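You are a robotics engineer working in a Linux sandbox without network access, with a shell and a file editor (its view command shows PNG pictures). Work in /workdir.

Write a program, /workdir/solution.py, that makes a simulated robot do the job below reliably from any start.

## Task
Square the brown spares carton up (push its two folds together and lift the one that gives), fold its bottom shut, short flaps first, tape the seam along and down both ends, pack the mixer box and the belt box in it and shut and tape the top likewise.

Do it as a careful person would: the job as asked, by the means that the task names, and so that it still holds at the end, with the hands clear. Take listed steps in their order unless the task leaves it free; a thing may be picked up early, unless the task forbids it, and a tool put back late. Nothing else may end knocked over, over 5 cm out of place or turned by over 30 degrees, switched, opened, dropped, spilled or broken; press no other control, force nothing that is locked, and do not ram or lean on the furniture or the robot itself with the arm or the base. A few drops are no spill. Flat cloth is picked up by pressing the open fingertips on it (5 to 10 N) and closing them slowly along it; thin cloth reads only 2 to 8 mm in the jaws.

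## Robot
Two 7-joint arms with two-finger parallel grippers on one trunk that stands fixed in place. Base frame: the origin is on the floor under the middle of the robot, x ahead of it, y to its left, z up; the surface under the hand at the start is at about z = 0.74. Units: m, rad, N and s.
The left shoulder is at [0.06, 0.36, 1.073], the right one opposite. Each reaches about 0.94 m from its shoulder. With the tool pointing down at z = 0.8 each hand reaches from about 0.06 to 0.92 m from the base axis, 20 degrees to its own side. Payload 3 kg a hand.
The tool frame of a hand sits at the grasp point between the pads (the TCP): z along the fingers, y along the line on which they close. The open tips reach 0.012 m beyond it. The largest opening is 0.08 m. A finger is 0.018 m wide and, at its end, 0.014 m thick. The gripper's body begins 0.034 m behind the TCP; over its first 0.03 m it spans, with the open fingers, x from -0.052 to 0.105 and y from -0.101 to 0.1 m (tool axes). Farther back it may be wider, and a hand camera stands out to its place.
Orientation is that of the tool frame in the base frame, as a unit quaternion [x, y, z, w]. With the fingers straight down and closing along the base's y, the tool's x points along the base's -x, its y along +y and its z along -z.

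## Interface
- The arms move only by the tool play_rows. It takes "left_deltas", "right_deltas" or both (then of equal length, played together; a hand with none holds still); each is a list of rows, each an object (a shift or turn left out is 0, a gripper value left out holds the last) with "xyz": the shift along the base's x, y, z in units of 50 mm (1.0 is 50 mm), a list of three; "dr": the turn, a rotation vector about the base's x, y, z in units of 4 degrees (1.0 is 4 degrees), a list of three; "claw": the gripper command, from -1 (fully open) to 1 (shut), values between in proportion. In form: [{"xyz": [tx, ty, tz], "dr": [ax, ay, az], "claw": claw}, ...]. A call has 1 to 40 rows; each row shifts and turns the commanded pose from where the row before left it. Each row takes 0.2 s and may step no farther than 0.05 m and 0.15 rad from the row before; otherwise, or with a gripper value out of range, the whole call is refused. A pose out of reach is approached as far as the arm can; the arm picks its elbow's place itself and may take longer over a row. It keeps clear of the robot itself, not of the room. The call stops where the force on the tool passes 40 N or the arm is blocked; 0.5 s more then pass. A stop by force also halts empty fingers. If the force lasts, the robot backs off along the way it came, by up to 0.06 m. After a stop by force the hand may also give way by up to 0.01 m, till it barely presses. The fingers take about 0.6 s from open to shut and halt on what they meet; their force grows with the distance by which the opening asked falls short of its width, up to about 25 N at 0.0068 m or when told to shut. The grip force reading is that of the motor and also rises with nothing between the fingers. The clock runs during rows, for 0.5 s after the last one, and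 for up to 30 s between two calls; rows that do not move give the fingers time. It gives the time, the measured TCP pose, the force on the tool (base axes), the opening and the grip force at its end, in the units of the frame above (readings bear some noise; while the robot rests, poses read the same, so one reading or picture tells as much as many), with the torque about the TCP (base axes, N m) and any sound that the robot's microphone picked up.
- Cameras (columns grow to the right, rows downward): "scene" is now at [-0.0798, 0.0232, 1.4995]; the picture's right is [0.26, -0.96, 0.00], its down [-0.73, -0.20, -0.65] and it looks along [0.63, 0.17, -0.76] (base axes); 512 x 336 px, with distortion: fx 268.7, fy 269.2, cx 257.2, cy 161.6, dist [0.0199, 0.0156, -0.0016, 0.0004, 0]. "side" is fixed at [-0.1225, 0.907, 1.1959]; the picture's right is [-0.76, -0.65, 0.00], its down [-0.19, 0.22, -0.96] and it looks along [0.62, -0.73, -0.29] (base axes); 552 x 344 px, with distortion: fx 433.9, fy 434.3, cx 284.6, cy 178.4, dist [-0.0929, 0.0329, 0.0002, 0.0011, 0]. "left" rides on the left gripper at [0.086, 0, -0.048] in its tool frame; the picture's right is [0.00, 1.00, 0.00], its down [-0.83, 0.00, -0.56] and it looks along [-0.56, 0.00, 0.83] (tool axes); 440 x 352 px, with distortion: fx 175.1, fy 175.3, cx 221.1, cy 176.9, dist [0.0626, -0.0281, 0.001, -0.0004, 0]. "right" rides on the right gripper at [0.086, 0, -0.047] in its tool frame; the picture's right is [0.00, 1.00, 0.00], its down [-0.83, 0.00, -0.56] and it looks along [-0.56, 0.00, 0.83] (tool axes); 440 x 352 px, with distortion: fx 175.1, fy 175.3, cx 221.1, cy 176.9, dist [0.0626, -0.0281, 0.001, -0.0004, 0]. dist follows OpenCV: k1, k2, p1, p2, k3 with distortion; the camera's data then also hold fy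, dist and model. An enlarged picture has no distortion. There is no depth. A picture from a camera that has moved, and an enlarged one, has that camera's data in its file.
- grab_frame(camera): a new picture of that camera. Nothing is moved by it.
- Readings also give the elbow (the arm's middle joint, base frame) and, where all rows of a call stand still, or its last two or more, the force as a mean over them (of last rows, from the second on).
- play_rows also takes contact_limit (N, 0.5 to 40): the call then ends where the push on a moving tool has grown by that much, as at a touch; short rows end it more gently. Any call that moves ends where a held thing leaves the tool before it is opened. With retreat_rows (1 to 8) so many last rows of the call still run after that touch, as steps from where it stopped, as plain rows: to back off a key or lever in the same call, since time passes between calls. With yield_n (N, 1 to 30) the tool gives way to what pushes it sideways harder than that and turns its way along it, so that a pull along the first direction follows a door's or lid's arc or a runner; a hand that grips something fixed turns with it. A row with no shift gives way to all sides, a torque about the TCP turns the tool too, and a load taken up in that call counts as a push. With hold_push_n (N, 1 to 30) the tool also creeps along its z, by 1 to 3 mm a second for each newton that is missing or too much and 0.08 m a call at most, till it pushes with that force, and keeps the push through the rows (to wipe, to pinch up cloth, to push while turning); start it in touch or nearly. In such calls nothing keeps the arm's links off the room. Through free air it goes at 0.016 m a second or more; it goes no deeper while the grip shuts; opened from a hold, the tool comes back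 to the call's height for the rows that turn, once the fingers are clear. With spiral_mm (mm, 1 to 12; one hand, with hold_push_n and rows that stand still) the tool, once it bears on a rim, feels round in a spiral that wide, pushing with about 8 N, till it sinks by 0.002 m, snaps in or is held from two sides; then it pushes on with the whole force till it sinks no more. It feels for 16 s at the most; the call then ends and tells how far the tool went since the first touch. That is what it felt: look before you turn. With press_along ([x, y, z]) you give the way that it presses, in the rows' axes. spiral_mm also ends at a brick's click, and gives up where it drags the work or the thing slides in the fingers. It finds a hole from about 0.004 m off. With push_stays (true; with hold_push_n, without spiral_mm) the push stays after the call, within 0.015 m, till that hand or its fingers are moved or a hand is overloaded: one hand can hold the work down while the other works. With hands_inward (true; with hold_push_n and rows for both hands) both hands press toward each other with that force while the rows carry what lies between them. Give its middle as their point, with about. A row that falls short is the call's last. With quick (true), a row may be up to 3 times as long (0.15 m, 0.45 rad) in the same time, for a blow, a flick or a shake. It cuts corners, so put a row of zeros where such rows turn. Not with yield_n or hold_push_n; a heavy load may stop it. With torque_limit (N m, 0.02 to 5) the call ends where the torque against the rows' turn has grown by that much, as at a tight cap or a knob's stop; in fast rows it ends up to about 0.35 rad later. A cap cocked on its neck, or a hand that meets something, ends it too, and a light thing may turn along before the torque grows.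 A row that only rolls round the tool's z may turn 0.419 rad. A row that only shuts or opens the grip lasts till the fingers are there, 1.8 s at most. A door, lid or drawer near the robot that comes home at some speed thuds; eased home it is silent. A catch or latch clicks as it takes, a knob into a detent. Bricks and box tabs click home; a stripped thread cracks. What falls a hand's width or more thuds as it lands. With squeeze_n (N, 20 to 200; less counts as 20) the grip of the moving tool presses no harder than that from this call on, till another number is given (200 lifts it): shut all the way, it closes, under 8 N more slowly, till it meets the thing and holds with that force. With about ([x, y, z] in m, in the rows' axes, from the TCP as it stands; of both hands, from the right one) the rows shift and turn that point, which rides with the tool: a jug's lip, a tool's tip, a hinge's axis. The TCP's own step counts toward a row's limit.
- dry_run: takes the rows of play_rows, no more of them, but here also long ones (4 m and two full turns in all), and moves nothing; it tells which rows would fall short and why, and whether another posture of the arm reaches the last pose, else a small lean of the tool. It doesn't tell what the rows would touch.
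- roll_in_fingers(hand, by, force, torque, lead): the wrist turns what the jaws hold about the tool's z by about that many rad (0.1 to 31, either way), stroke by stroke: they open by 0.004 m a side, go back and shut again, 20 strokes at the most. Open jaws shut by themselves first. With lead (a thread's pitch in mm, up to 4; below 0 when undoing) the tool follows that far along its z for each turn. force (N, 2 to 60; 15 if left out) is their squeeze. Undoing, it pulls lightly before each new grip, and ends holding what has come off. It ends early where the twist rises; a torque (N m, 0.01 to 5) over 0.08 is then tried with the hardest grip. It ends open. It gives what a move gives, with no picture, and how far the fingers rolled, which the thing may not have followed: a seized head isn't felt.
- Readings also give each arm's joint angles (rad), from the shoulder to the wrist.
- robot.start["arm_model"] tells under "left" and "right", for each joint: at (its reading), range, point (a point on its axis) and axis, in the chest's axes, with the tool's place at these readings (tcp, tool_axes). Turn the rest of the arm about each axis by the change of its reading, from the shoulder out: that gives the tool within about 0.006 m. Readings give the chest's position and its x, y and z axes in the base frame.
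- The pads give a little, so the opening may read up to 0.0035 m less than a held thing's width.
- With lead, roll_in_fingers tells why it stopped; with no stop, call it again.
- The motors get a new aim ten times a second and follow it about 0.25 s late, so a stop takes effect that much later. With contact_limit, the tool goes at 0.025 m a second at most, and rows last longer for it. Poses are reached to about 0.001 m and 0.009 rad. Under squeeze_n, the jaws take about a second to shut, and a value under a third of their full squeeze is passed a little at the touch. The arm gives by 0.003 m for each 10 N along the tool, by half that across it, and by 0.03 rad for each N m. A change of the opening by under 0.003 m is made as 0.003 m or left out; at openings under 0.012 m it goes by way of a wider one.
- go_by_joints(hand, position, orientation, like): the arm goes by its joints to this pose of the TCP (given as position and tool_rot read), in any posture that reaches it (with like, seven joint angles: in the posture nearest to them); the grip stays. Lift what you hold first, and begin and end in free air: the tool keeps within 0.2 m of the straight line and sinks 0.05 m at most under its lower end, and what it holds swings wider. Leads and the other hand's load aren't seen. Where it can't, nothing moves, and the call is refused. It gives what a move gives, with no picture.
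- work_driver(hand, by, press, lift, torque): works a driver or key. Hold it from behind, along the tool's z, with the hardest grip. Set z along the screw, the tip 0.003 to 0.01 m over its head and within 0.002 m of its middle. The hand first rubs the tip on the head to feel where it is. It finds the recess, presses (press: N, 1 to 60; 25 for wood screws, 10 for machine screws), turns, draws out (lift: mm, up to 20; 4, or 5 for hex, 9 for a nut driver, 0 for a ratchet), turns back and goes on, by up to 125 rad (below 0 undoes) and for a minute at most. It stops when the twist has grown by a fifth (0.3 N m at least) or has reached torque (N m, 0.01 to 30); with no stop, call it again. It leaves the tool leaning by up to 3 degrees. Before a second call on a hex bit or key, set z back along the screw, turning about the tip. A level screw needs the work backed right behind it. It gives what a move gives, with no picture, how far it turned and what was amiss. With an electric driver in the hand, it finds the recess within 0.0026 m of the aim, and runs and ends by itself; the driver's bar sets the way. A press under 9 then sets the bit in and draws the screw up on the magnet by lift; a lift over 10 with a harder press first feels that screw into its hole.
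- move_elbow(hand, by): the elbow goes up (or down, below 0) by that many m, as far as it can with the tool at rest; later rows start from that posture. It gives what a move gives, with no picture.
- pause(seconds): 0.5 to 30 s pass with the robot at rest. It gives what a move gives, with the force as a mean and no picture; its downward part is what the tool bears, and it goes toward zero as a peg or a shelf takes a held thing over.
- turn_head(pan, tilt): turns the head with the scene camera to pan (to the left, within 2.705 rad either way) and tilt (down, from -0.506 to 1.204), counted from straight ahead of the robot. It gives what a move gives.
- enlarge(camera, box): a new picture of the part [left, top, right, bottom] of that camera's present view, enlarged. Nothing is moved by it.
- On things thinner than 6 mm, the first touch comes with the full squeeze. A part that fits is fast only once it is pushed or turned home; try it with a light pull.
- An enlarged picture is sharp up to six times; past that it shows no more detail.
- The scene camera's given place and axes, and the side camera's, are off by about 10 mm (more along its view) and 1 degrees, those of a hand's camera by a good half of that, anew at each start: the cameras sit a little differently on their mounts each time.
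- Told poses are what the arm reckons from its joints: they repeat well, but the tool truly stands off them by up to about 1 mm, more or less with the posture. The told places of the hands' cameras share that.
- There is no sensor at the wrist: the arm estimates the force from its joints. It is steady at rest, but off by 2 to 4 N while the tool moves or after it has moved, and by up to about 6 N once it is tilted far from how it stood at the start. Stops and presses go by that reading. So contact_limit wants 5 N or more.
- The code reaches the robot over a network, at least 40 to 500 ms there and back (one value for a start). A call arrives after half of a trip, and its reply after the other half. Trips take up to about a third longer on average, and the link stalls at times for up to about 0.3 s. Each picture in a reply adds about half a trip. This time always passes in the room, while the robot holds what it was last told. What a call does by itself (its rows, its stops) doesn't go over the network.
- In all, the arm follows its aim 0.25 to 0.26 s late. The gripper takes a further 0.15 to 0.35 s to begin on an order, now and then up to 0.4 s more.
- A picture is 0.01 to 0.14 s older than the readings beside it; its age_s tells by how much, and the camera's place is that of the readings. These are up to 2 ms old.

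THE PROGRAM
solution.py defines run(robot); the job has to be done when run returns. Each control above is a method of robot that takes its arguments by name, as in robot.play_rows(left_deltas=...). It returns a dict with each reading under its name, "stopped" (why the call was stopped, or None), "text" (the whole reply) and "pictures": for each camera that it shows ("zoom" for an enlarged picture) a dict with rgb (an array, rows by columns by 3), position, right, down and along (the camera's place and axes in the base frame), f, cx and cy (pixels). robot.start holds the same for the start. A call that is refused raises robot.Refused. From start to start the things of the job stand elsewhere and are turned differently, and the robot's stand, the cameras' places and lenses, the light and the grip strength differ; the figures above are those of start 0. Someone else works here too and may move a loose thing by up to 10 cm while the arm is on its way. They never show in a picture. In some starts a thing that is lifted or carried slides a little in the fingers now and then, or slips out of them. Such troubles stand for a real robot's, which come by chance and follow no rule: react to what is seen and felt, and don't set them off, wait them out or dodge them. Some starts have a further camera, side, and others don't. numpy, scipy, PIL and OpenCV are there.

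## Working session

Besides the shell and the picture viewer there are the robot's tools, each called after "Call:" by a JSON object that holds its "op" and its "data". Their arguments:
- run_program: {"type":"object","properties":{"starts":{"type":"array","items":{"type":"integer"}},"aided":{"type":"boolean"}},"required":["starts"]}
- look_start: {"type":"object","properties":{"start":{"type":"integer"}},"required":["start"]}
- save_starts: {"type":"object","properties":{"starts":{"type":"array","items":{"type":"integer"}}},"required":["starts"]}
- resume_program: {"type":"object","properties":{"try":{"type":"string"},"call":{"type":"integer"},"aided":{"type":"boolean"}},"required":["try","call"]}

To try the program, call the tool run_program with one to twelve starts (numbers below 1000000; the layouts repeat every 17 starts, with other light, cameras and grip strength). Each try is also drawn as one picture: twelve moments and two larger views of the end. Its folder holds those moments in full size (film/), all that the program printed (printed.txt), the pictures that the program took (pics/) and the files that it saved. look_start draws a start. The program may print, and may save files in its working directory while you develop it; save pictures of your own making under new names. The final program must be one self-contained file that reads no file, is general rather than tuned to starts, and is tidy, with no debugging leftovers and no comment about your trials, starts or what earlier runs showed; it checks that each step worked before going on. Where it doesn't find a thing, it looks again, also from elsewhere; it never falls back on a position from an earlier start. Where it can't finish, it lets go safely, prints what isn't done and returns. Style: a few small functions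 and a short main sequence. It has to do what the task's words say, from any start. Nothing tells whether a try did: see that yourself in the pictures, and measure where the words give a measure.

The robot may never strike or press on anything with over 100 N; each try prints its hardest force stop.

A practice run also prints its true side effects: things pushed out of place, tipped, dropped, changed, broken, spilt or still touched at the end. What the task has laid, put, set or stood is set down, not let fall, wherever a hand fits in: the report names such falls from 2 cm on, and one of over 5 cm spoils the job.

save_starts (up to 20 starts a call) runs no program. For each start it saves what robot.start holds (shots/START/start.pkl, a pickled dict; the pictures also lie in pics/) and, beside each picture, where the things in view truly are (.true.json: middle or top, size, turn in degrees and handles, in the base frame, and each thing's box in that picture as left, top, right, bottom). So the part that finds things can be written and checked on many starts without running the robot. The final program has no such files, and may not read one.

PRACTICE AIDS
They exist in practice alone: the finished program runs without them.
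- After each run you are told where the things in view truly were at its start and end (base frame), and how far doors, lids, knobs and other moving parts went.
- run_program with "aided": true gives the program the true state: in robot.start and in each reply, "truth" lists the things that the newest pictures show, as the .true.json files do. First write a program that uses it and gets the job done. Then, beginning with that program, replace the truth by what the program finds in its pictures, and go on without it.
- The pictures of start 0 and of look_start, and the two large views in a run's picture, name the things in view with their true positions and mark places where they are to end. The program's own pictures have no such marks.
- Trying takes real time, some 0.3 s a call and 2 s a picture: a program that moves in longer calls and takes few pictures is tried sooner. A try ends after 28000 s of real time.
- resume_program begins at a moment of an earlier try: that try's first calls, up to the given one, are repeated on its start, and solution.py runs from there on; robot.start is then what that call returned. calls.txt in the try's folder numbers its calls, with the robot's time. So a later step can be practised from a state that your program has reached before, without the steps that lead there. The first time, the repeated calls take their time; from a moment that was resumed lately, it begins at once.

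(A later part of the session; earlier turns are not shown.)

```bash
cd /workdir && cat eyes.py
```

```text
# Seeing: things are models of convex parts whose outline is fitted to the edges of their paint on the table.

PAINTS = {"table": (0, 0), "grey": (0.3, -0.3), "card": (0.54, -0.66), "tape": (0.74, -1.08), "red": (1.25, -0.38),
          "teal": (-0.7, -0.27), "purple": (0.42, 0.45), "green": (-0.25, -0.39), "yellow": (0.45, -1.15)}


def block(xs, ys, zs):
    return np.array([(x, y, z, 1) for x in xs for y in ys for z in zs])


def both_ways(half):
    return -half, half


def flat_shape():
    def layers(x, y):
        return np.vstack([block([-x], both_ways(y), [0, 0.0055]), block([0.035], both_ways(y), [0]),
                          block([-0.035], both_ways(y), [0.013]), block([x], both_ways(y), [0.005, 0.013])])
    return [layers(0.1867, WALL / 2), layers(0.183, 0.1265)]


def tube_shape(skew):
    c, s = cs(skew)
    xs, ys = np.array(both_ways(LENGTH / 2 + CARD)), both_ways(WALL / 2 + FLAP)
    return [np.vstack([block(xs, ys, [0]), block(xs + WIDTH * s, ys, [WIDTH * c + 2 * CARD])])]


def carton_shape(rim, skew, *flaps):
    """The standing carton; the flaps' angles, inward from upright: far, near, left, right."""
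    parts = [block(both_ways(LENGTH / 2 + CARD), both_ways(WIDTH / 2 + CARD), [0, rim])]
    for angle, side, (out, half) in zip(flaps, (0, 180, 90, 270), [(LENGTH, WIDTH)] * 2 + [(WIDTH, LENGTH)] * 2):
        crease = turn(Z, side) @ shift(out / 2, 0, rim - 0.004 * (out == LENGTH)) @ turn(Y, -angle)
        parts.append(block([0, CARD], both_ways(half / 2 - 0.002), [0, FLAP + 0.004 * (out == LENGTH)]) @ crease.T)
    return [part + np.outer(part[:, 1], [np.radians(skew), 0, 0, 0]) for part in parts]


def end_shape(skew):
    part = block(both_ways(WIDTH / 2 + CARD), both_ways((UPSIDE_DOWN + CARD) / 2), [0, LENGTH + 2 * CARD])
    return [part + np.outer(part[:, 2] - LENGTH / 2, [np.radians(skew), 0, 0, 0])]


def gun_shape(lie):
    roll = [block([0.129 + 0.054 * c], [0.026 + 0.054 * s], [0.004, 0.054]) for c, s in map(cs, range(0, 360, 15))]
    return [np.vstack(roll) @ lie.T, block([-0.059, 0.07], both_ways(0.0115), [0.015, 0.041]) @ lie.T]


class Thing:
    """What is looked for. Its shape may depend on angles, each given as (usual, tolerance)."""

    def __init__(self, name, paints, shape, angles=(), yaw=-90):
        self.name, self.paints, self.shape, self.yaw = name, paints, shape, yaw
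        self.usual, self.tolerance = np.reshape(angles, (-1, 2)).T
        self.parts = shape(*self.usual)
        self.corners = np.vstack(self.parts)
        self.size = np.ptp(self.corners[:, :3], axis=0)


def box(name, paints, length, width, height):
    return Thing(name, paints, lambda: [block(both_ways(length / 2), both_ways(width / 2), [0, height])])


def standing(rim, short, long, play=25):
    return Thing("carton", ["card", "tape"], partial(carton_shape, rim), [(0, 9)] + [(short, 25)] * 2 + [(long, play)] * 2, 0)


FLAT = Thing("flat carton", ["card"], flat_shape)
TUBE = Thing("squared carton", ["card"], tube_shape, [(0, 9)])
ON_END = Thing("carton", ["card", "tape"], end_shape, [(0, 9)])
GUN = Thing("tape gun", ["red", "tape"], partial(gun_shape, shift()))
FLIPPED_GUN = Thing("tape gun", ["red", "tape"], partial(gun_shape, shift(z=0.046) @ turn(Y, -4) @ turn(X, 180)))
MIXER = box("mixer box", ["teal"], 0.13, 0.05, 0.038)
BELT = box("belt box", ["purple"], 0.1, 0.054, 0.034)
Seen = namedtuple("Seen", "thing pose angles views cover outline")


class View:
    """An enlarged picture, with each pixel's paint judged against the colour of the table."""

    def __init__(self, camera, picture, fixes):
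        self.camera, self.fixes, self.f, self.middle = camera, fixes, picture["f"], np.array([picture["cx"], picture["cy"]])
        self.told = np.vstack([np.column_stack([picture[k] for k in ("right", "down", "along", "position")]), [0, 0, 0, 1]])
        self.light = cv2.GaussianBlur(np.float32(picture["rgb"]), (0, 0), 0.8) + 4
        self.tint = np.log(self.light[..., ::2] / self.light[..., 1:2])
        red, blue = self.tint[..., 0], self.tint[..., 1]
        bluish = (blue - red > 0.2) & (np.abs(blue + red) < 0.3)
        self.tint -= np.median(self.tint[bluish], axis=0) if bluish.mean() > 0.02 else np.float32([-0.28, 0.29])
        self.paint = np.argmin([((self.tint - tint) ** 2).sum(-1) for tint in np.float32(list(PAINTS.values()))], axis=0)

    def frame(self):
        fix = self.fixes[self.camera]
        T = shift(*fix[:3])
        T[:3, :3] = cv2.Rodrigues(fix[3:])[0]
        return self.told @ T

    def pixels(self, points):
        x, y, z, _ = np.linalg.solve(self.frame(), np.transpose(points))
        return self.middle + self.f * np.stack([x, y], -1) / np.maximum(z, 0.02)[..., None]

    def ground(self, pixels, height=0.0):
        T = self.frame()
        rays = (pixels - self.middle) / self.f @ T[:3, :2].T + T[:3, 2]
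        return T[:2, 3] + rays[..., :2] * (TABLE + height - T[2, 3]) / np.minimum(rays[..., 2:], -0.01)

    def mask(self, *paints):
        return np.uint8(np.isin(self.paint, [list(PAINTS).index(paint) for paint in paints]))

    def hulls(self, parts, pose):
        return [p[cv2.convexHull(np.float32(p), returnPoints=False)[:, 0]] for p in (self.pixels(part @ pose.T) for part in parts)]

    def silhouette(self, parts, pose):
        mask = np.zeros(self.paint.shape, np.uint8)
        for hull in self.hulls(parts, pose):
            cv2.fillConvexPoly(mask, np.int32(np.round(hull)), 1)
        return mask

    def mean(self, image, parts, pose):
        return cv2.mean(image, self.silhouette(parts, pose))[0]

    def bare(self, parts, pose):
        """The share of the parts' silhouette that shows the table, thin lines and rims aside."""
        return self.mean(cv2.erode(self.mask("table"), np.ones((7, 7))), parts, pose)

    def edges(self, paints):
        """The points, finer than a pixel, where these paints end on the table, and the way inward at each."""
        def nearby(mask):
            mask = np.float32(cv2.erode(mask, np.ones((3, 3))))
            weight = cv2.GaussianBlur(mask, (0, 0), 2.5)
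            return cv2.GaussianBlur(self.tint * mask[..., None], (0, 0), 2.5) / (weight[..., None] + 1e-9), weight > 0.03

        (outer, by_table), (inner, by_thing) = nearby(self.mask("table")), nearby(self.mask(*paints))
        share = ((self.tint - outer) * (inner - outer)).sum(-1) / (((inner - outer) ** 2).sum(-1) + 1e-9) - 0.5
        slope = np.dstack(np.gradient(share)[::-1])
        steep = np.linalg.norm(slope, axis=-1)
        at = by_table & by_thing & (steep > 0.1) & (np.abs(share) < 0.5 * steep)
        inward = slope[at] / steep[at, None]
        return np.argwhere(at)[:, ::-1] - inward * (share[at] / steep[at])[:, None], inward

    def misses(self, points, parts, pose):
        """How far each point lies outside the outline of the parts, in metres."""
        def outside(hull):
            normals = (np.roll(hull, -1, 0) - hull) @ [[0, -1], [1, 0]]
            normals /= np.linalg.norm(normals, axis=1, keepdims=True) + 1e-9
            return (points @ normals.T - (hull * normals).sum(1)).max(1)

        return np.min([outside(hull) for hull in self.hulls(parts, pose)], axis=0) * self.scale(pose)

    def scale(self, pose):
        return np.linalg.solve(self.told, pose[:, 3])[2] / self.f

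    def along(self, edges, parts, pose, band):
        """Those edge points that lie near the outline and face the same way."""
        points, inward = edges
        off, inner = self.misses(points, parts, pose), self.misses(points + inward, parts, pose)
        return points[(np.abs(off) < band) & (off - inner > 0.6 * self.scale(pose))][::2]

    def guesses(self, thing):
        """Rough poses of the thing, at the largest patches of its paint."""
        x, y = self.ground(np.dstack(np.indices(self.paint.shape)[::-1]), thing.size[2] / 2).transpose(2, 0, 1)
        paint = np.float32(self.mask(*thing.paints) * ((x > 0.15) & (x < 1.0) & (np.abs(y) < 0.8)))
        for _ in range(3):
            seed = np.unravel_index(np.argmax(cv2.GaussianBlur(paint, (0, 0), 0.2 * self.f * thing.size[1])), paint.shape)
            tries = []
            for yaw in range(0, 360, 10):
                pose = spot(x[seed], y[seed], yaw) @ shift(*-thing.corners[:, :2].mean(0))
                shape = self.silhouette(thing.parts, pose)
                left, top, wide, high = cv2.boundingRect(shape)
                match = cv2.filter2D(paint - 0.5 * self.mask("table"), -1, np.float32(shape[top:top + high, left:left + wide]),
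                                     anchor=(0, 0), borderType=cv2.BORDER_CONSTANT)
                match[np.hypot(*(np.indices(paint.shape) - [[[top]], [[left]]])) > max(wide, high) / 2] = 0
                _, best, _, corner = cv2.minMaxLoc(match)
                moved = self.ground(np.add(seed[::-1], corner) - [left, top], thing.size[2] / 2) - [x[seed], y[seed]]
                tries.append((best, shift(*moved) @ pose))
            best, pose = max(tries, key=lambda pair: pair[0])
            if best > 15:
                yield pose
            paint[self.silhouette(thing.parts, pose) > 0] = 0


def fit(thing, views, guess, fixes=None):
    """The pose with which the thing's outline meets its edges, or None if it does not.
    Given the fixes, it also learns how the cameras sit on their mounts."""
    edges, count, cameras = [view.edges(thing.paints) for view in views], len(thing.usual), list(fixes or ())

    def unpack(p):
        for i, camera in enumerate(cameras):
            fixes[camera] = 0.01 * p[3 + count + 6 * i:][:6]
        parts = thing.shape(*thing.usual + thing.tolerance * p[3:3 + count] / 3)
        return parts, guess @ shift(0.01 * p[0], 0.01 * p[1]) @ turn(Z, 3 * p[2])

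    def misses(p, points):
        model = unpack(p)
        return np.concatenate([view.misses(some, *model) for view, some in zip(views, points)])

    def errors(p, points, soft):
        off = misses(p, points) / soft
        return np.concatenate([0.3 * np.sign(off) * np.sqrt(np.log1p(off ** 2)), 0.1 * p[:3], p[3:]])

    p = np.concatenate([np.zeros(3 + count)] + [100 * fixes[camera] for camera in cameras])
    for soft, band in ((0.015, 0.05), (0.004, 0.025), (0.001, 0.02)):
        points = [view.along(some, *unpack(p), band) for view, some in zip(views, edges)]
        p = least_squares(errors, p, args=(points, soft), max_nfev=40, ftol=1e-5).x
    close, (parts, pose) = np.abs(misses(p, points)) < 0.003, unpack(p)
    hollow = np.mean([view.bare(parts, pose) for view in views])
    cover = sum(((2.0 * view.mask(*thing.paints) - 1) * view.silhouette(parts, pose)).sum() for view in views)
    border = sum(cv2.morphologyEx(view.silhouette(parts, pose), cv2.MORPH_GRADIENT, np.ones((3, 3))).sum() for view in views)
    fit.note = (int(close.sum()), round(float(close.sum() / (len(close) + 1e-9)), 2), round(float(hollow), 3), int(cover), round(float(4 * close.sum() / (border + 1)), 2)); fit.last = pose, thing.usual + thing.tolerance * p[3:3 + count] / 3
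    if close.sum() > max(30, 0.6 * len(close)) and hollow < 0.06 and np.all(np.abs(p[3:3 + count]) < 3):
        return Seen(thing, pose, thing.usual + thing.tolerance * p[3:3 + count] / 3, views, cover, 4 * close.sum() / border)


def showing(seen, cameras, part, paint):
    """The share of this part of the carton that has this paint, judged against the card round it."""
    toward = {"tape": (12, -3.6), "teal": (-1.8, 0.6), "purple": (-0.25, 2.2)}[paint]

    def share(view):
        card = np.median(view.tint[view.silhouette(seen.thing.parts, seen.pose) > 0], axis=0)
        return view.mean(np.uint8((view.tint - card) @ toward > 1), [part], seen.pose)

    return max(share(view) for view in seen.views if view.camera in cameras)


class Worker(Arms):
    """The arms with their cameras."""
    BENCH = block([0.2, 1.0], [-0.75, 0.6], [TABLE])

    def __init__(self, robot):
        super().__init__(robot)
        self.fixes, self.whole, self.places = {camera: np.zeros(6) for camera in ("scene",) + HANDS}, None, {}

    def look(self, camera, points=BENCH):
        """A picture: with the head's camera, of these points."""
        high, wide = self.robot.start["pictures"][camera]["rgb"].shape[:2]
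        box = np.array([0, 0, wide, high])
        if camera == "scene":
            if self.whole is None:
                self.call("turn_head", pan=-0.1, tilt=0.85)
                self.whole = View(camera, self.call("grab_frame", camera=camera)["pictures"][camera], self.fixes)
            pixels = self.whole.pixels(points)
            box = np.clip([pixels.min(0) - 12, pixels.max(0) + 12], 0, [wide, high]).ravel()
        return View(camera, self.call("enlarge", camera=camera, box=[int(n) for n in box])["pictures"]["zoom"], self.fixes)

    def look_round(self, pose, viewpoints):
        """Pictures from both hands, at each pair of viewpoints over the pose."""
        views = []
        for pair in viewpoints:
            self.move(settle=1, **{hand: [spot(*pose[:2, 3], 0) @ T] for hand, T in zip(HANDS, pair)})
            views += [self.look(hand) for hand in HANDS]
        return views

    def survey(self):
        """Pictures of the table from the head and the hands, and again with the hands out to the sides."""
        yield from ((camera, self.look(camera)) for camera in self.fixes)
        self.move(settle=1, left=[shift(0.03, 0.25) @ PARK["left"]], right=[shift(0.03, -0.25) @ PARK["right"]])
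        yield from ((camera, self.look(camera)) for camera in self.fixes)

    def sightings(self, *things):
        """Rough poses of the things, each with a picture."""
        for camera, view in self.survey():
            for thing in things:
                for guess in view.guesses(thing):
                    yield thing, guess, self.look(camera, thing.corners @ guess.T) if camera == "scene" else view

    def find(self, *things):
        """Finds one of these things."""
        for thing, guess, view in self.sightings(*things):
            seen = fit(thing, [view], guess)
            if seen and seen.outline > 0.25:
                return seen
        raise Trouble("the %s is not to be seen" % things[0].name)

    def confirm(self, thing, pose, camera="scene"):
        """A last look before touching, as things may have been moved. The arms may hide much."""
        view = self.look(camera, thing.corners @ pose.T)
        seen = fit(thing, [view], pose)
        if distance(seen.pose, pose) > 0.015 if seen else view.bare(thing.parts, pose) > 0.06:
            raise Trouble("the %s is not where it was" % thing.name)
        return seen.pose if seen else pose

    def find_flat(self):
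        """Finds the flat carton, with its slots toward -x, and sets the cameras right on it."""
        slots = [block([-0.04, -0.03], [side * 0.06, side * 0.12], [0.01]) for side in (-1, 1)]
        for _, guess, view in self.sightings(FLAT):
            views = self.look_round(guess, [(tips(0, 0.13, 0.27, 90), tips(0, -0.13, 0.27, 270)),
                                            (tips(-0.07, 0.15, 0.22, 170), tips(-0.07, -0.15, 0.22, 190))])
            self.park()
            view, before = self.look("scene", FLAT.corners @ guess.T), dict(self.fixes)
            seen = fit(FLAT, views + [view], guess, self.fixes)
            if seen:
                pose = min(seen.pose, seen.pose @ turn(Z, 180), key=lambda T: view.mean(view.light, slots, T))
                seen = fit(FLAT, views + [view], pose, self.fixes)
            if seen and fit(FLAT, [view], seen.pose):
                return seen
            self.fixes.update(before)
        raise Trouble("the flat carton is not to be seen")

    def find_carton(self, *things):
        """Measures the carton with all three cameras, and tells which of these it is; in doubt, the first."""
        for _, view in self.survey():
            guesses = {thing: facing(guess, thing.yaw) for thing in things for guess in islice(view.guesses(thing), 1)}
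            if not guesses:
                continue
            views = [self.look("scene", np.vstack([thing.corners @ guess.T for thing, guess in guesses.items()]))]
            views += self.look_round([*guesses.values()][0], [(tips(0.08, 0.16, 0.35, 60, 12), tips(0, -0.17, 0.35, 270, 12))])
            self.park()
            found = [fit(thing, views, guess) for thing, guess in guesses.items()]
            found = [seen for seen in found if seen and seen.outline > 0.2 and seen.cover > 0]
            if found:
                return max(found, key=lambda seen: seen.cover * (1.02 if seen.thing is things[0] else 1))
        raise Trouble("the carton is not as it should be")
```

```bash
cd /workdir && cat skills.py
```

```text
# Making room

def reach(hand, pose):
    return np.hypot(pose[0, 3] - 0.06, pose[1, 3] - (0.36 if hand == "left" else -0.36))


def free_table(worker, *movable):
    """A test of whether a patch of the table is bare, but for these things."""
    view = worker.look("scene")
    free = view.mask("table")
    for seen in movable:
        free |= cv2.dilate(view.silhouette(seen.thing.parts, seen.pose), np.ones((7, 7)))
    return lambda pose, xs, ys: view.mean(free, [block(xs, ys, [0])], pose) > 0.995


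def pick(worker, hand, thing, pose, hold, width):
    """Grips a loose thing, `hold` being the tool's pose in its frame. Returns where the thing was."""
    worker.move(gap=0.08, settle=1, **{hand: [raised(pose @ hold, 0.3), raised(pose @ hold, 0.1)]})
    pose = worker.confirm(thing, pose, hand)
    worker.move(touch=8, settle=1, **{hand: [raised(pose @ hold, 0.08), pose @ hold]})
    if distance(worker.pose(hand), pose @ hold) > 0.005:
        raise Trouble("the fingers met the " + thing.name)
    worker.grip(hand, width)
    return pose


def carry(worker, hand, thing, pose, goal, hold, width, lift=0.047):
    """Takes a thing to another place on the table."""
    pose = pick(worker, hand, thing, pose, hold, width)
    way = [shift(z=lift) @ T for T in [pose] + way_between(pose, goal)] + [shift(z=0.04) @ goal]
    worker.move(step=0.02, **{hand: [T @ hold for T in way]})
    worker.set_down(hand, goal @ hold, 0.08)
    worker.park()


def set_aside(worker, thing, line):
    """Takes a box to the left of the line."""
    seen = worker.find(thing)
    if seen.pose[1, 3] > line:
        return
    pose, free = seen.pose, free_table(worker, seen)
    hand, bearing, yaw, lean = ("left", 110, 90, 0) if reach("left", pose) < 0.77 else ("right", 200, 270, 15)
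    goals = [spot(x, line + y, yaw) for x in np.arange(0.34, 0.73, 0.02) for y in (0.06, 0.04, 0.02, 0.1, 0.14)]
    goals = [goal for goal in goals if reach(hand, goal) < 0.75 and free(goal, both_ways(thing.size[0] / 2 + 0.01), both_ways(0.07))]
    if not goals:
        raise Trouble("there is no room for the " + thing.name)
    goal = min(goals, key=lambda T: abs(T[0, 3] - pose[0, 3]) + 2 * abs(T[1, 3] - line - 0.06))
    if hand == "right":
        worker.move(left=[shift(-0.05, 0.38) @ PARK["left"]])
    carry(worker, hand, thing, facing(pose, bearing), goal, tips(0, 0, thing.size[2] - 0.02, 0, lean), thing.size[1])


def drag_flat(worker, flat, goal):
    """Slides the flat carton toward the goal under the fingertips of both hands."""
    start = facing(flat, -60)
    change = np.clip(wrap(yaw_of(goal) - yaw_of(flat)), -135 - yaw_of(start), 15 - yaw_of(start))
    way, press = way_between(start, spot(*goal[:2, 3], yaw_of(start) + change)), lambda z: tips(-0.12, 0, z, 180)
    worker.both(start, [press(0.12), press(0.06)], gap=0.06)
    worker.confirm(FLAT, flat)
    worker.both(start, [press(0.018)], step=0.02)
    worker.both(start, [press(0.0062)], step=0.004, settle=2)
    worker.both(way, [press(0.0062)], step=0.015, swing=0.06, settle=2)
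    worker.both(way[-1], [press(0.1)])
    worker.park()


def make_room(worker):
    """Chooses where to work, clear of the gun and of what stands behind, and takes the flat carton there."""
    worker.park()
    flat = worker.find_flat()
    gun_side = (GUN.corners @ worker.find(GUN).pose.T)[:, 1].max()
    boxes = sorted(map(worker.find, (MIXER, BELT)), key=lambda seen: -seen.pose[1, 3])
    free, y = free_table(worker, flat, *boxes), max(-0.11, gun_side + 0.15)
    x = next((x for x in np.arange(0.555, 0.46, -0.005) if free(spot(x, y, 0), (0, 0.245), both_ways(0.12))), 0.46)
    worker.places["carton"] = spot(x, y, -10)
    goal = spot(min(0.55, x + 0.065), max(-0.13, gun_side + 0.235), -90)
    for seen in boxes:
        persist(worker, set_aside, seen.thing, goal[1, 3] + 0.31)
    for _ in range(5):
        if distance(flat.pose, goal) < 0.02 and abs(wrap(yaw_of(flat.pose) + 90)) < 5:
            return flat
        drag_flat(worker, flat.pose, goal)
        flat = worker.find_flat()
    raise Trouble("the flat carton does not slide")


# Squaring up and turning the carton

def square_up(worker, flat):
    """Pushes the two folds together, lifts the one that gives, and bends the carton past square so that it rests square."""
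    base = flat.pose @ shift(-(LENGTH + WIDTH) / 2)

    def stop(inward, z=0.0015):
        return base @ tips(inward - 0.009, 0, z, 180)

    def behind(angle):
        return stop(0.002 - max(0, 0.043 - 0.059 / np.tan(np.radians(angle))))

    def lifter(angle, inward=0.0, lean=0.0, press=0.0):
        c, s = cs(angle)
        fold = shift(LENGTH + (WIDTH - press) * c - inward, 0, CARD + (WIDTH - press) * s)
        return base @ fold @ tips(0, 0, 0, 0, -lean) @ shift(0.009 + 0.003 * min(1, angle / 60), 0, 0.007 if angle else 0.0015)

    beside = lifter(0, -0.012)
    worker.move(left=[stop(-0.012, 0.12), stop(-0.012, 0.05)], right=[raised(beside, 0.13), raised(beside, 0.06)], gap=0.06)
    worker.confirm(FLAT, flat.pose)
    worker.move(left=[stop(-0.012, 0.018)], right=[shift(z=0.017) @ beside], step=0.02)
    worker.move(left=[stop(-0.012), stop(0.012)], right=[beside, lifter(0, 0.012)], step=0.004, settle=2)
    stages = [(7, 0.012, 0), (12, 0.008, 0), (20, 0.005, 0), (28, 0.003, 5), (36, 0.002, 10), (45, 0.002, 15)]
    worker.move(left=[stop(inward) for _, inward, _ in stages], right=[lifter(*stage) for stage in stages], step=0.005)
    stages = [(52, 20, 0), (60, 25, 0), (70, 32, 0), (80, 40, 0.001), (85, 45, 0.002), (90, 45, 0.004)]
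    worker.move(left=[behind(angle) for angle, _, _ in stages],
                right=[lifter(angle, 0.002, lean, press) for angle, lean, press in stages], step=0.006, settle=2)
    worker.move(left=[stop(-0.05, 0.008), stop(-0.06, 0.05), stop(-0.19, 0.15)])
    worker.move(right=[lifter(angle, 0, 45, 0.005) for angle in (95, 102, 110, 118, 125, 130, 135)], step=0.008)
    worker.call("pause", seconds=15)
    back = [(130, 0.005), (125, 0.005), (118, 0.004), (110, 0.003), (102, 0.002), (95, 0), (90, -0.004), (88, -0.02), (88, -0.08)]
    worker.move(right=[lifter(angle, min(0, press / 2), 45, press) for angle, press in back], step=0.01)


def swing_up(worker, carton, yaw, lean):
    """Stands the lying carton on its far end, at the work place, by its upper near flap."""
    lying, (_, long, high) = carton.pose, carton.thing.size
    hold = shift(0, 0.016 - long / 2, (high - CARD) / 2) @ turn(X, -90) @ turn(Z, 180) @ turn(Y, -lean)
    grasp = lying @ shift(z=high / 2) @ hold
    worker.move(left=[shift(z=0.08) @ grasp @ shift(z=-0.06), grasp @ shift(z=-0.045)], gap=0.05)
    worker.confirm(carton.thing, lying)
    worker.move(left=[grasp], step=0.02)
    worker.grip("left", CARD)
    across, way = step_between(lying, worker.places["carton"])[0], []
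    for k in np.linspace(0, 1, 10):
        c, s = cs(90 * k)
        middle = shift(*(k * across)) @ lying @ shift(z=0.015 + (long * s + high * c) / 2)
        way.append(middle @ turn(Z, k * (yaw - yaw_of(lying))) @ turn(X, -90 * k) @ hold)
    worker.move(left=way, step=0.025, swing=0.1, settle=2)
    worker.set_down("left", shift(z=-0.015) @ way[-1], 0.05)
    worker.move(left=[shift(z=0.08) @ way[-1]])


def lay_on_end(worker, carton):
    """Gives the carton a quarter turn between the two hands, its taped bottom going to the far side."""
    long, high = LENGTH + 2 * CARD, UPSIDE_DOWN + CARD

    def hand(side, angle, out, up=0.0):
        c, s = cs(angle)
        middle = carton.pose @ shift(z=up + (high * c + long * s) / 2) @ turn(Y, angle)
        return middle @ shift(-0.05, 0, 0.055) @ turn(Y, -40) @ tips(0, side * (WIDTH / 2 + CARD + out), 0, -side * 90, -87)

    def play(way, **options):
        worker.move(left=[hand(1, *q) for q in way], right=[hand(-1, *q) for q in way], **options)

    play([(0, 0.06, 0.12), (0, 0.04)], gap=0.04)
    worker.confirm(carton.thing, carton.pose)
    play([(0, 0.018)])
    play([(0, -0.003)], step=0.004, settle=2)
    play([(angle, -0.003, 0.01) for angle in range(0, 91, 10)], step=0.015, swing=0.08, settle=2)
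    play([(90, -0.003)], step=0.004)
    play([(90, 0.02)], step=0.008)
    play([(90, 0.05, 0.03), (90, 0.06, 0.12)])


def shunt(worker, carton, rim, goal):
    """Slides the carton to the goal, the open fingers astride two opposite corners."""
    def corner(out, up=0.0):
        return shift(0.003 - END, WIDTH / 2 + CARD) @ turn(Z, 135) @ tips(out - 0.0315, 0, rim - 0.015 + up, 0, 20)

    way = way_between(carton.pose, goal)
    worker.both(carton.pose, [corner(0.03, 0.12)], gap=0.08)
    worker.confirm(carton.thing, carton.pose)
    worker.both(carton.pose, [corner(0.03)])
    worker.both(carton.pose, [corner(0.002)], step=0.005, settle=2)
    worker.both(way, [corner(0.002)], step=0.01, swing=0.05, settle=2)
    worker.both(goal, [corner(0.025)], step=0.008)
    worker.both(goal, [corner(0.025, 0.1)])
    worker.park()


# Flaps

def on_flap(crease, angle, along, lean, pad, face=1):
    """Where the fingertips' middle is, (outward, up), when they touch a flap `along` from its crease."""
    c, s = cs(angle)
    off = face * (pad * abs(cs(angle + lean)[0]) + (CARD if face > 0 else 0))
    return crease[0] - along * s + off * c, crease[1] + along * c + off * s


def on_long_flap(rim, angle, lean, face, off=0.0, up=0.0):
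    y, z = on_flap((WIDTH / 2, rim), angle, 0.053, lean, 0.009, face)
    return tips(0, y + off, z + up, 90, lean)


def fold_short_flaps(worker, carton, rim):
    """Bends both far into the carton, so that they spring back to level."""
    lean, frame = 12, carton.pose @ turn(Z, 180)

    def push(angle, out=0.0, up=0.0):
        x, z = on_flap((LENGTH / 2, rim - 0.004), angle, np.interp(angle, [10, 75], [0.064, 0.042]), lean, 0.007)
        return shift(x + out, 0, z + up) @ turn(Y, lean) @ shift(0.047) @ tips(0, 0, 0, 270)

    worker.both(frame, [push(0, 0.015, 0.05)], gap=0.08)
    worker.confirm(carton.thing, carton.pose)
    worker.both(frame, [push(0, 0.015)] + [push(angle) for angle in range(0, 91, 10)], step=0.01)
    worker.both(frame, [push(angle) for angle in (105, 120, 135, 148, 158)], step=0.008)
    worker.call("pause", seconds=5)
    worker.both(frame, [push(angle) for angle in (135, 110, 90)] + [push(80, 0.005, 0.01), push(80, 0.02, 0.11)], step=0.015)


def fold_long_flaps(worker, carton, rim):
    def push(angle, off=0.0, up=0.0):
        return on_long_flap(rim, angle, np.interp(angle, [-50, 0], [50, 32]), 1, off, up)

    start = carton.thing.usual[-1]
    worker.both(carton.pose, [push(start, 0.04, 0.09)], gap=0.06)
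    worker.confirm(carton.thing, carton.pose)
    worker.both(carton.pose, [push(start, 0.04)])
    worker.both(carton.pose, [push(angle) for angle in np.linspace(start, 78, 9)], step=0.01, swing=0.08)
    worker.both(carton.pose, [push(94)], step=0.002)
    worker.call("pause", seconds=20)
    worker.both(carton.pose, [push(angle) for angle in (75, 60, 45)] + [push(30, 0.01), push(30, 0.02, 0.1)], step=0.015)


def spread_long_flaps(worker, carton):
    def push(angle, off=0.0, up=0.0):
        return on_long_flap(UPRIGHT, -angle, 22, -1, off, up)

    worker.both(carton.pose, [push(0, -0.018, 0.09)], gap=0.06)
    worker.confirm(carton.thing, carton.pose)
    worker.both(carton.pose, [push(0, -0.018)] + [push(angle) for angle in range(0, 106, 15)], step=0.01)
    worker.call("pause", seconds=3)
    worker.both(carton.pose, [push(angle) for angle in (80, 55, 35)] + [push(25, 0, 0.1)], step=0.015)


# Packing

def pack(worker, carton, thing, floor):
    """Sets a box across the middle of the carton, `floor` over the table."""
    hold = tips(0, 0, thing.size[2] - 0.014, 0, -12)
    pose = pick(worker, "left", thing, facing(worker.find(thing).pose, 110), hold, thing.size[1])
    goal = carton.pose @ shift(z=floor) @ turn(Z, 90) @ hold
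    over = shift(z=0.205 - floor) @ goal
    worker.move(left=[shift(z=0.205) @ pose @ hold, over], settle=2)
    worker.confirm(carton.thing, carton.pose)
    worker.set_down("left", goal)
    worker.move(left=[over], step=0.02)


# Taping

GRIP_AT, HANDLE = 0.055, 0.022      # how far along the gun's handle it is held, and the handle's width
GUN_HOLD, TAIL = tips(GRIP_AT, 0, 0.015, 180), 0.046


def handle_line(worker):
    """How the gun's handle lies in the jaws, from its width under the right hand's camera: its angle and its depth."""
    view, rows = worker.look("right"), np.arange(80, 225)
    middle = int(view.middle[0])
    patches = cv2.connectedComponents(np.uint8(view.tint[rows, :, 0] > 0.65), connectivity=4)[1]
    handle = cv2.dilate(np.uint8(patches == max(1, np.median(patches[:, middle]))), np.ones((1, 9)))
    rise = handle * cv2.GaussianBlur(np.gradient(view.light[rows, :, 0] - view.light[rows, :, 1], axis=1), (0, 0), 1)
    widths = np.polyval(siegelslopes(middle + rise[:, middle:].argmin(1) - rise[:, :middle].argmax(1), rows), rows)
    if widths.min() < 0.2 * view.f:
        raise Trouble("the gun is not in the hand")
    points = np.array([0 * rows, rows - view.middle[1], 0 * rows + view.f, widths / HANDLE]) * HANDLE / widths
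    x, _, z, _ = np.linalg.solve(worker.pose("right"), view.frame() @ points)
    slope, depth = np.polyfit(x, z, 1)
    return np.array([-np.degrees(np.arctan(slope)), depth])


class Roller:
    """Moves the gun by the place of its roller, x along and z over the seam. The handle leans in the way of travel.
    The arm and the grip give, so the roller presses by being sent deeper than the card."""
    RADIUS = 0.0105

    def __init__(self, worker, lid):
        self.worker, self.lid, self.gap = worker, lid, worker.now["right_finger_gap"]
        self.length, self.sag, self.slide = 0.235 - GRIP_AT, 0.0, 0.0

    def in_tool(self):
        return shift(z=self.slide) @ turn(Y, self.sag) @ shift(-self.length, -0.0345)

    def at(self, x, z, lean):
        roller = self.lid @ shift(x, 0, z) @ turn(Y, -lean) @ turn(X, -90) @ turn(Z, -90)
        return roller @ np.linalg.inv(self.in_tool())

    def place(self):
        """The roller's x and z, and the handle's lean."""
        T = np.linalg.solve(self.lid, self.worker.pose("right") @ self.in_tool())
        return T[0, 3], T[2, 3], np.degrees(np.arctan2(-T[0, 0], T[2, 0]))

    def go(self, *places, step=0.003, **options):
        self.worker.move(right=[self.at(*place) for place in places], step=step, **options)

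    def far(self, z, depth):
        return END + self.RADIUS - depth, z, -3

    def top(self, x, lean=-5):
        return x, self.RADIUS - 0.005, lean

    def near(self, z, depth, lean=70):
        return depth - END - self.RADIUS, z, lean

    def roll(self, wall, start, end, depths):
        """Rolls along a wall, starting anew and harder till the tape is heard to pay out."""
        for depth in depths:
            self.go(wall(start, -0.007), step=0.015)
            self.worker.sounds = ""
            self.go(wall(start, depth), wall(end, depth + 0.1 * abs(end - start)))
            if "rip" in self.worker.sounds:
                self.worker.sounds = ""
                return depth
            self.go(wall(end, -0.007), step=0.008)
        raise Trouble("the tape does not stick")

    def check(self):
        """A snagged gun twists and so forces the jaws apart."""
        if self.worker.now["right_finger_gap"] > self.gap + 0.0015:
            raise Trouble("the roller is snagged")
        if "snap" in self.worker.sounds:
            raise Trouble("the tape has parted")

    def feel_top(self, x):
        """Presses on the seam and learns the gun's length from it."""
        for _ in range(4):
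            self.check()
            self.go(self.top(x), settle=2)
            off = self.place()[1] - self.RADIUS
            self.length += off
            if abs(off) < 0.0012:
                return
        raise Trouble("the roller does not meet the carton")

    def cut(self):
        """Tips the gun till its blade parts the tape."""
        self.go(self.near(0.004 - TAIL, 0.008, 52), step=0.008)
        for lean in range(47, 30, -3):
            c, s = cs(90 - lean)
            self.go(self.near(0.004 - TAIL, 0.0085 - max(0, 0.0255 * s - 0.013 * c - 0.012), lean), swing=0.03, settle=1)
            if "snap" in self.worker.sounds:
                return
        raise Trouble("the blade does not cut")

    def leave(self):
        """Takes the gun off the wall and up, which also tears tape that is not cut."""
        x, z, lean = self.place()
        x = np.sign(x) * (END + 0.03) if z < 0 else x
        self.worker.attempt(self.go, (x, z, lean), step=0.005)
        self.worker.attempt(self.go, (x + 0.005, 0.07, lean), (np.clip(x, -0.05, 0.1), 0.11, 0), step=0.03)


def run_tape(worker, roller):
    """The left hand holds the long flaps down while the gun runs up the far end, along the seam and down the near end."""
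    clamp, steady = roller.lid @ tips(-0.06, 0, 0, 180, 12), roller.lid @ tips(0.02, 0.06, 0, 90, 35)
    roller.go((END + 0.027, 0.1, 0), (END + 0.027, 0.02, 0), step=0.04)
    worker.move(left=[shift(z=0.06) @ PARK["left"], shift(z=0.122) @ clamp, shift(z=0.057) @ clamp], gap=0.065)
    worker.move(left=[shift(z=-0.005) @ clamp], step=0.008, settle=2)
    depth = roller.roll(roller.far, -TAIL, 0.01 - TAIL, (0.01, 0.012, 0.015))
    roller.go(roller.far(-0.002, depth + 0.005), step=0.004)
    roller.go((END - 0.003, 0.007, -4), (END - 0.001, 0.016, -5), (END - 0.012, 0.016, -5), (END - 0.018, 0.011, -5))
    roller.feel_top(END - 0.022)
    roller.go(roller.top(0.07), step=0.005)
    roller.check()
    worker.move(left=[shift(z=0.062) @ clamp, shift(z=0.065) @ steady, shift(z=0.015) @ steady], step=0.03)
    worker.move(left=[shift(z=-0.002) @ steady], step=0.004, settle=2)
    roller.go(roller.top(0.003 - END, 0), step=0.006)
    roller.check()
    roller.go((-END - 0.008, 0.0055, 0), (-END - 0.017, 0.002, 10), (-END - 0.017, -0.005, 40), step=0.006)
    roller.roll(roller.near, -0.01, 0.004 - TAIL, (0.005, 0.008, 0.012))
    roller.cut()


def turn_gun_over(worker, pose, home):
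    """The left hand takes the hanging gun by the end of its handle and twirls it, and the right one grips it anew."""
    x, y = worker.places["carton"][:2, 3]
    pick(worker, "right", FLIPPED_GUN, pose, tips(GRIP_AT - 0.03, 0, 0.008, 180, 4), HANDLE)
    right = tips(x - 0.03, y - 0.24, TABLE + 0.25, 120, -70)
    left = right @ shift(0.075) @ turn(Y, -90) @ turn(Z, 90)
    worker.move(right=[raised(worker.aim["right"], 0.27), tips(x, y - 0.26, TABLE + 0.27, 120), right], step=0.02, swing=0.08)
    worker.move(left=[left @ shift(z=-0.07), left], gap=0.08, step=0.025, settle=2)
    worker.grip("left", 0.026)
    worker.release("right")
    worker.move(right=[right @ shift(z=-0.09)])
    worker.move(left=[left @ turn(Z, angle) for angle in (90, 180)], swing=0.1)
    worker.move(right=[right @ shift(-0.03, 0, -0.09), right @ shift(-0.03)], step=0.02, settle=2)
    worker.grip("right", HANDLE)
    worker.taken_at["right"] = home @ GUN_HOLD
    worker.release("left")
    worker.move(left=[worker.aim["left"] @ shift(z=-0.07), shift(z=0.06) @ PARK["left"] @ turn(Z, 90)])
    worker.let_go()


def settle_gun(worker):
    """Sees to it that the gun lies as it lay when it was taken. Returns its pose."""
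    for _ in range(4):
        seen = worker.find(GUN, FLIPPED_GUN)
        home = worker.places.get("gun", seen.pose)
        moved, turned = distance(seen.pose @ GUN_HOLD, home @ GUN_HOLD), abs(wrap(yaw_of(seen.pose) - yaw_of(home)))
        if seen.thing is FLIPPED_GUN:
            turn_gun_over(worker, seen.pose, home)
        elif moved > 0.025 or turned > 12:
            carry(worker, "right", GUN, seen.pose, home, GUN_HOLD, HANDLE, lift=0.047 if moved < 0.1 and turned < 30 else 0.235)
        else:
            return seen.pose
    raise Trouble("the gun does not stay in its place")


def tape_seam(worker, carton, rim):
    """Sets the carton where the right arm can follow its seam, and tapes it."""
    x, y = worker.places["carton"][:2, 3]
    goal = spot(min(0.555, x + 0.05), y, np.interp(x, [0.46, 0.505], [26, 22]))
    if distance(carton.pose, goal) > 0.015 or abs(yaw_of(carton.pose) - yaw_of(goal)) > 4:
        shunt(worker, carton, rim, goal)
        carton = worker.find_carton(standing(rim, 88, 65, play=35))
    home = worker.places.setdefault("gun", pick(worker, "right", GUN, settle_gun(worker), GUN_HOLD, HANDLE))
    roller, line = Roller(worker, carton.pose @ shift(z=rim + CARD)), handle_line(worker)
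    worker.taken_at["right"] = home @ GUN_HOLD
    worker.move(right=[raised(worker.aim["right"], 0.26)], step=0.02)
    roller.go((0.05, 0.1, 0), step=0.02, swing=0.08, settle=2)
    roller.sag, roller.slide = handle_line(worker) - line
    if abs(roller.sag) > 8 or abs(roller.slide) > 0.008:
        raise Trouble("the gun has slid in the fingers")
    worker.confirm(carton.thing, carton.pose)
    try:
        run_tape(worker, roller)
    finally:
        roller.leave()
    worker.let_go()
```

```bash
cd /workdir && cat main.py && cat aid.py && cat mk.sh rs.sh sm.sh lg.sh marks.sh
```

```text
def run(robot):
    worker, left = Worker(robot), steps()
    try:
        carton = persist(worker, make_room)
        while left:
            carton = achieve(worker, carton, left[0])
            if "gun" in worker.places:
                persist(worker, settle_gun)
                del worker.places["gun"]
            left.pop(0)
        print("The carton is packed, shut and taped.")
    except Trouble as trouble:
        worker.let_go()
        print("Not done (%s): %s." % (trouble, "; ".join(step.name for step in left)))


# ---- development logging ----
import sys, time
np.set_printoptions(precision=3, suppress=True, linewidth=200)
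TRUTH, LOG, COUNT = {}, open('log.txt', 'w', buffering=1), {'calls': 0, 'pic': 0}
def log(*a): print(*a, file=LOG)
_print = print
def print(*a, **k):
    _print(*a, **k)
    if not k: _print('#', COUNT['calls'], *a, file=LOG)
short_name = lambda t: t['name'].replace('brown spares carton', '').strip() or 'carton'
def state(now):
    T = {short_name(t): t for t in now.get('truth') or []}
    ab = lambda n: ''.join(w[0] for w in n.split()).replace('bbf', 'Bb').replace('btf', 'Bt')
    a = ' '.join('%s=%d' % (ab(n), t['now']) for n, t in sorted(T.items()) if 'now' in t and abs(t['now']) >= 1.5 and n not in ('back wall', 'right wall'))
    c = T.get('carton'); return a + ('' if c is None else ' %s y%d t%d' % (c['centre'], c['yaw'], c['tilt']))
def in_hand(w):
    g = [t for t in w.now.get('truth') or [] if t['name'] == 'red tape gun']
    if not g or not 0.019 < w.now['right_finger_gap'] < 0.03: return ''
    c, h = (np.linalg.solve(w.pose('right'), [*p, 1])[:3] * 1e3 for p in (g[0]['centre'], g[0]['handles'][0]))
    d = c - h
    return 'GUN h%s sag%.1f tw%.1f' % (h.round().astype(int), np.degrees(np.arctan2(d[2], -d[0])), np.degrees(np.arctan2(d[1], -d[0])) - 10.6)
_call = Arms.call
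def _call2(self, control, **k):
    COUNT['calls'] += 1
    reply = _call(self, control, **k)
    for t in reply.get('truth') or []: TRUTH[short_name(t)] = t
    if control in ('enlarge', 'grab_frame'): log(COUNT['calls'], '   pic', k.get('camera')); return reply
    f = sys._getframe(1)
    while f.f_code.co_name in ('move', 'both', 'go', 'play', 'press', 'jaws', 'attempt') and f.f_back: f = f.f_back
    n = self.now
    log(COUNT['calls'], '%s:%d' % (f.f_code.co_name, f.f_lineno), control if control != 'play_rows' else '', 't%.0f' % n['time_s'],
        *['%s%s F%s g%.1f' % (h[0].upper(), np.array(n[h + '_position']), np.array(n[h + '_force']).round().astype(int), n[h + '_finger_gap'] * 1e3) for h in HANDS if h + '_deltas' in k],
        *['e%s%.2f' % (h[0], np.hypot(n[h + '_elbow'][0] + 0.08, n[h + '_elbow'][1])) for h in HANDS if np.hypot(n[h + '_elbow'][0] + 0.08, n[h + '_elbow'][1]) < 0.25],
        *([np.array(n[k['hand'] + '_joint angles']).round(2)] if 'hand' in k else []),
        reply.get('heard') or '', '|', in_hand(self), state(n), ('STOP ' + reply['stopped'][8:100]) if reply.get('stopped') else '', ' '.join(l for l in reply['text'].split('\n') if 'short' in l)[-260:])
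    return reply
Arms.call = _call2
def true_pose(thing):
    if thing in (GUN, FLIPPED_GUN): g = TRUTH['red tape gun']; return spot(*g['handles'][0][:2], g['yaw'])
    if thing in (MIXER, BELT): g = TRUTH[thing.name]; return spot(*g['centre'][:2], g['yaw'])
    c = TRUTH['carton']
    if thing is FLAT: return spot(*c['centre'][:2], c['yaw']) @ shift(0.075)
    if thing is TUBE: return spot(*c['centre'][:2], c['yaw'])
    if thing is ON_END: raise KeyError
    return spot(*(np.array(c['centre'][:2]) + TRUTH['back wall']['centre'][:2]) / 2, wrap(c['yaw'], 180))
_fit = fit
def fit(thing, views, guess, fixes=None):
    seen = _fit(thing, views, guess, fixes); s = Seen(thing, fit.last[0], 0, 0, 0, 0)
    try: D = np.linalg.inv(true_pose(thing)) @ s.pose; e = 'err(%.1f %.1f %.1f)' % (D[0, 3] * 1e3, D[1, 3] * 1e3, wrap(yaw_of(D), 180))
    except KeyError: e = ''
    log('      fit', thing.name, ''.join(v.camera[0] for v in views), 'OK' if seen else 'NO', s.pose[:2, 3], '%.1f' % yaw_of(s.pose), fit.last[1].round().astype(int), fit.note, e)
    if fixes: log('      FIXES', {c: [round(float(x), 5) for x in v] for c, v in fixes.items()})
    return seen
_achieve = achieve
_showing, _handle = showing, handle_line
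def showing(*a):
    r = _showing(*a); log('      mark', a[1], a[3], round(r, 2)); return r
def handle_line(w):
    H = _handle(w); log('      handle slope %.1f depth %.1f grip %.0f' % (H[0], H[1] * 1e3, w.now['right_finger_force'])); return H
def achieve(worker, carton, step):
    log('=====', step.name, 'after call', COUNT['calls'], 'PLACES', {k: [round(float(x), 4) for x in (*T[:2, 3], yaw_of(T))] for k, T in worker.places.items()})
    return _achieve(worker, carton, step)
def sizes(robot):
    robot.start['pictures'] = {c: {'rgb': np.zeros(s)} for c, s in dict(scene=(336, 512), left=(352, 440), right=(352, 440)).items()}
def resume(robot, fixes, places, first, last=99):
    sizes(robot); worker, left = Worker(robot), steps()
    worker.fixes.update({c: np.array(v) for c, v in fixes.items()}); worker.places.update({k: spot(*v) for k, v in places.items()})
    worker.park()
    carton = worker.find_carton(left[first - 1].result if first else FLAT)
    for step in left[first:last + 1]:
        carton = achieve(worker, carton, step)
    return worker, carton
#!/bin/bash
# ./mk.sh : logging build ; ./mk.sh - <<E ... : logging build with own run ; ./mk.sh final
cd /workdir
if [ "$1" = final ]; then cat core.py eyes.py skills.py main.py | grep -v "fit.note" > solution.py
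elif [ "$1" = - ]; then cat core.py eyes.py skills.py aid.py - > solution.py
else cat core.py eyes.py skills.py main.py aid.py > solution.py; fi
python3 -m py_compile solution.py && python3 -m pyflakes solution.py 2>/dev/null
#!/bin/bash
# ./rs.sh RUN FIRST [LAST] : build a resume program with the fixes and places of that run
cd /workdir; L=runs/$1/log.txt; [ -f $L ] || L=$(ls runs/$1*/log.txt | head -1)
F=$(grep FIXES $L | tail -1 | sed 's/.*FIXES //'); P=$(grep PLACES $L | head -1 | sed 's/.*PLACES //')
./mk.sh - <<EE
def run(robot):
    log('FIXES', $F)
    try: resume(robot, $F, $P, $2, ${3:-99})
    except Trouble as t: print('GAVE UP', t)
EE
#!/bin/bash
# ./sm.sh RUN : one summary per start
for d in runs/$1*; do echo "== $d: $(grep -c '^[0-9]' $d/log.txt) calls; steps $(grep -c ===== $d/log.txt)"; grep -E '^# |=====' $d/log.txt | awk '/^=====/{s=$0; sub(/ after call.*/,"",s); sub(/===== /,"",s); next} {print "  [" s "] " substr($0,1,150)}' | head -${2:-8}; done
#!/bin/bash
# ./lg.sh RUNDIR FROM TO : compact log between calls
awk -v a=$2 -v b=$3 '{ if ($1 ~ /^[0-9]+$/) c=$1; if (c>=a && c<=b) print }' $( [ -f runs/$1/log.txt ] && echo runs/$1/log.txt || ls runs/$1*/log.txt ) | grep -vE "   pic|park:|look_round|FIXES|draw_back" | sed -E 's/ +/ /g; s/\[ /[/g; s/([^0-9])0\.([0-9])/\1.\2/g' | cut -c1-${4:-200}
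#!/bin/bash
for d in runs/$1*; do echo "${d#runs/} g$(grep -m1 'handle slope' $d/log.txt | sed 's/.*grip //') roll$(grep -c ' roll:' $d/log.txt): $(grep -E 'mark' $d/log.txt | sed -E "s/.*mark \['scene', 'left', 'right'\] tape/T/; s/.*mark \['scene'\] tape/N/; s/.*mark \['left'\] tape/F/; s/.*mark .*(teal|purple)/\1/" | tr '\n' ' ')"; done
```

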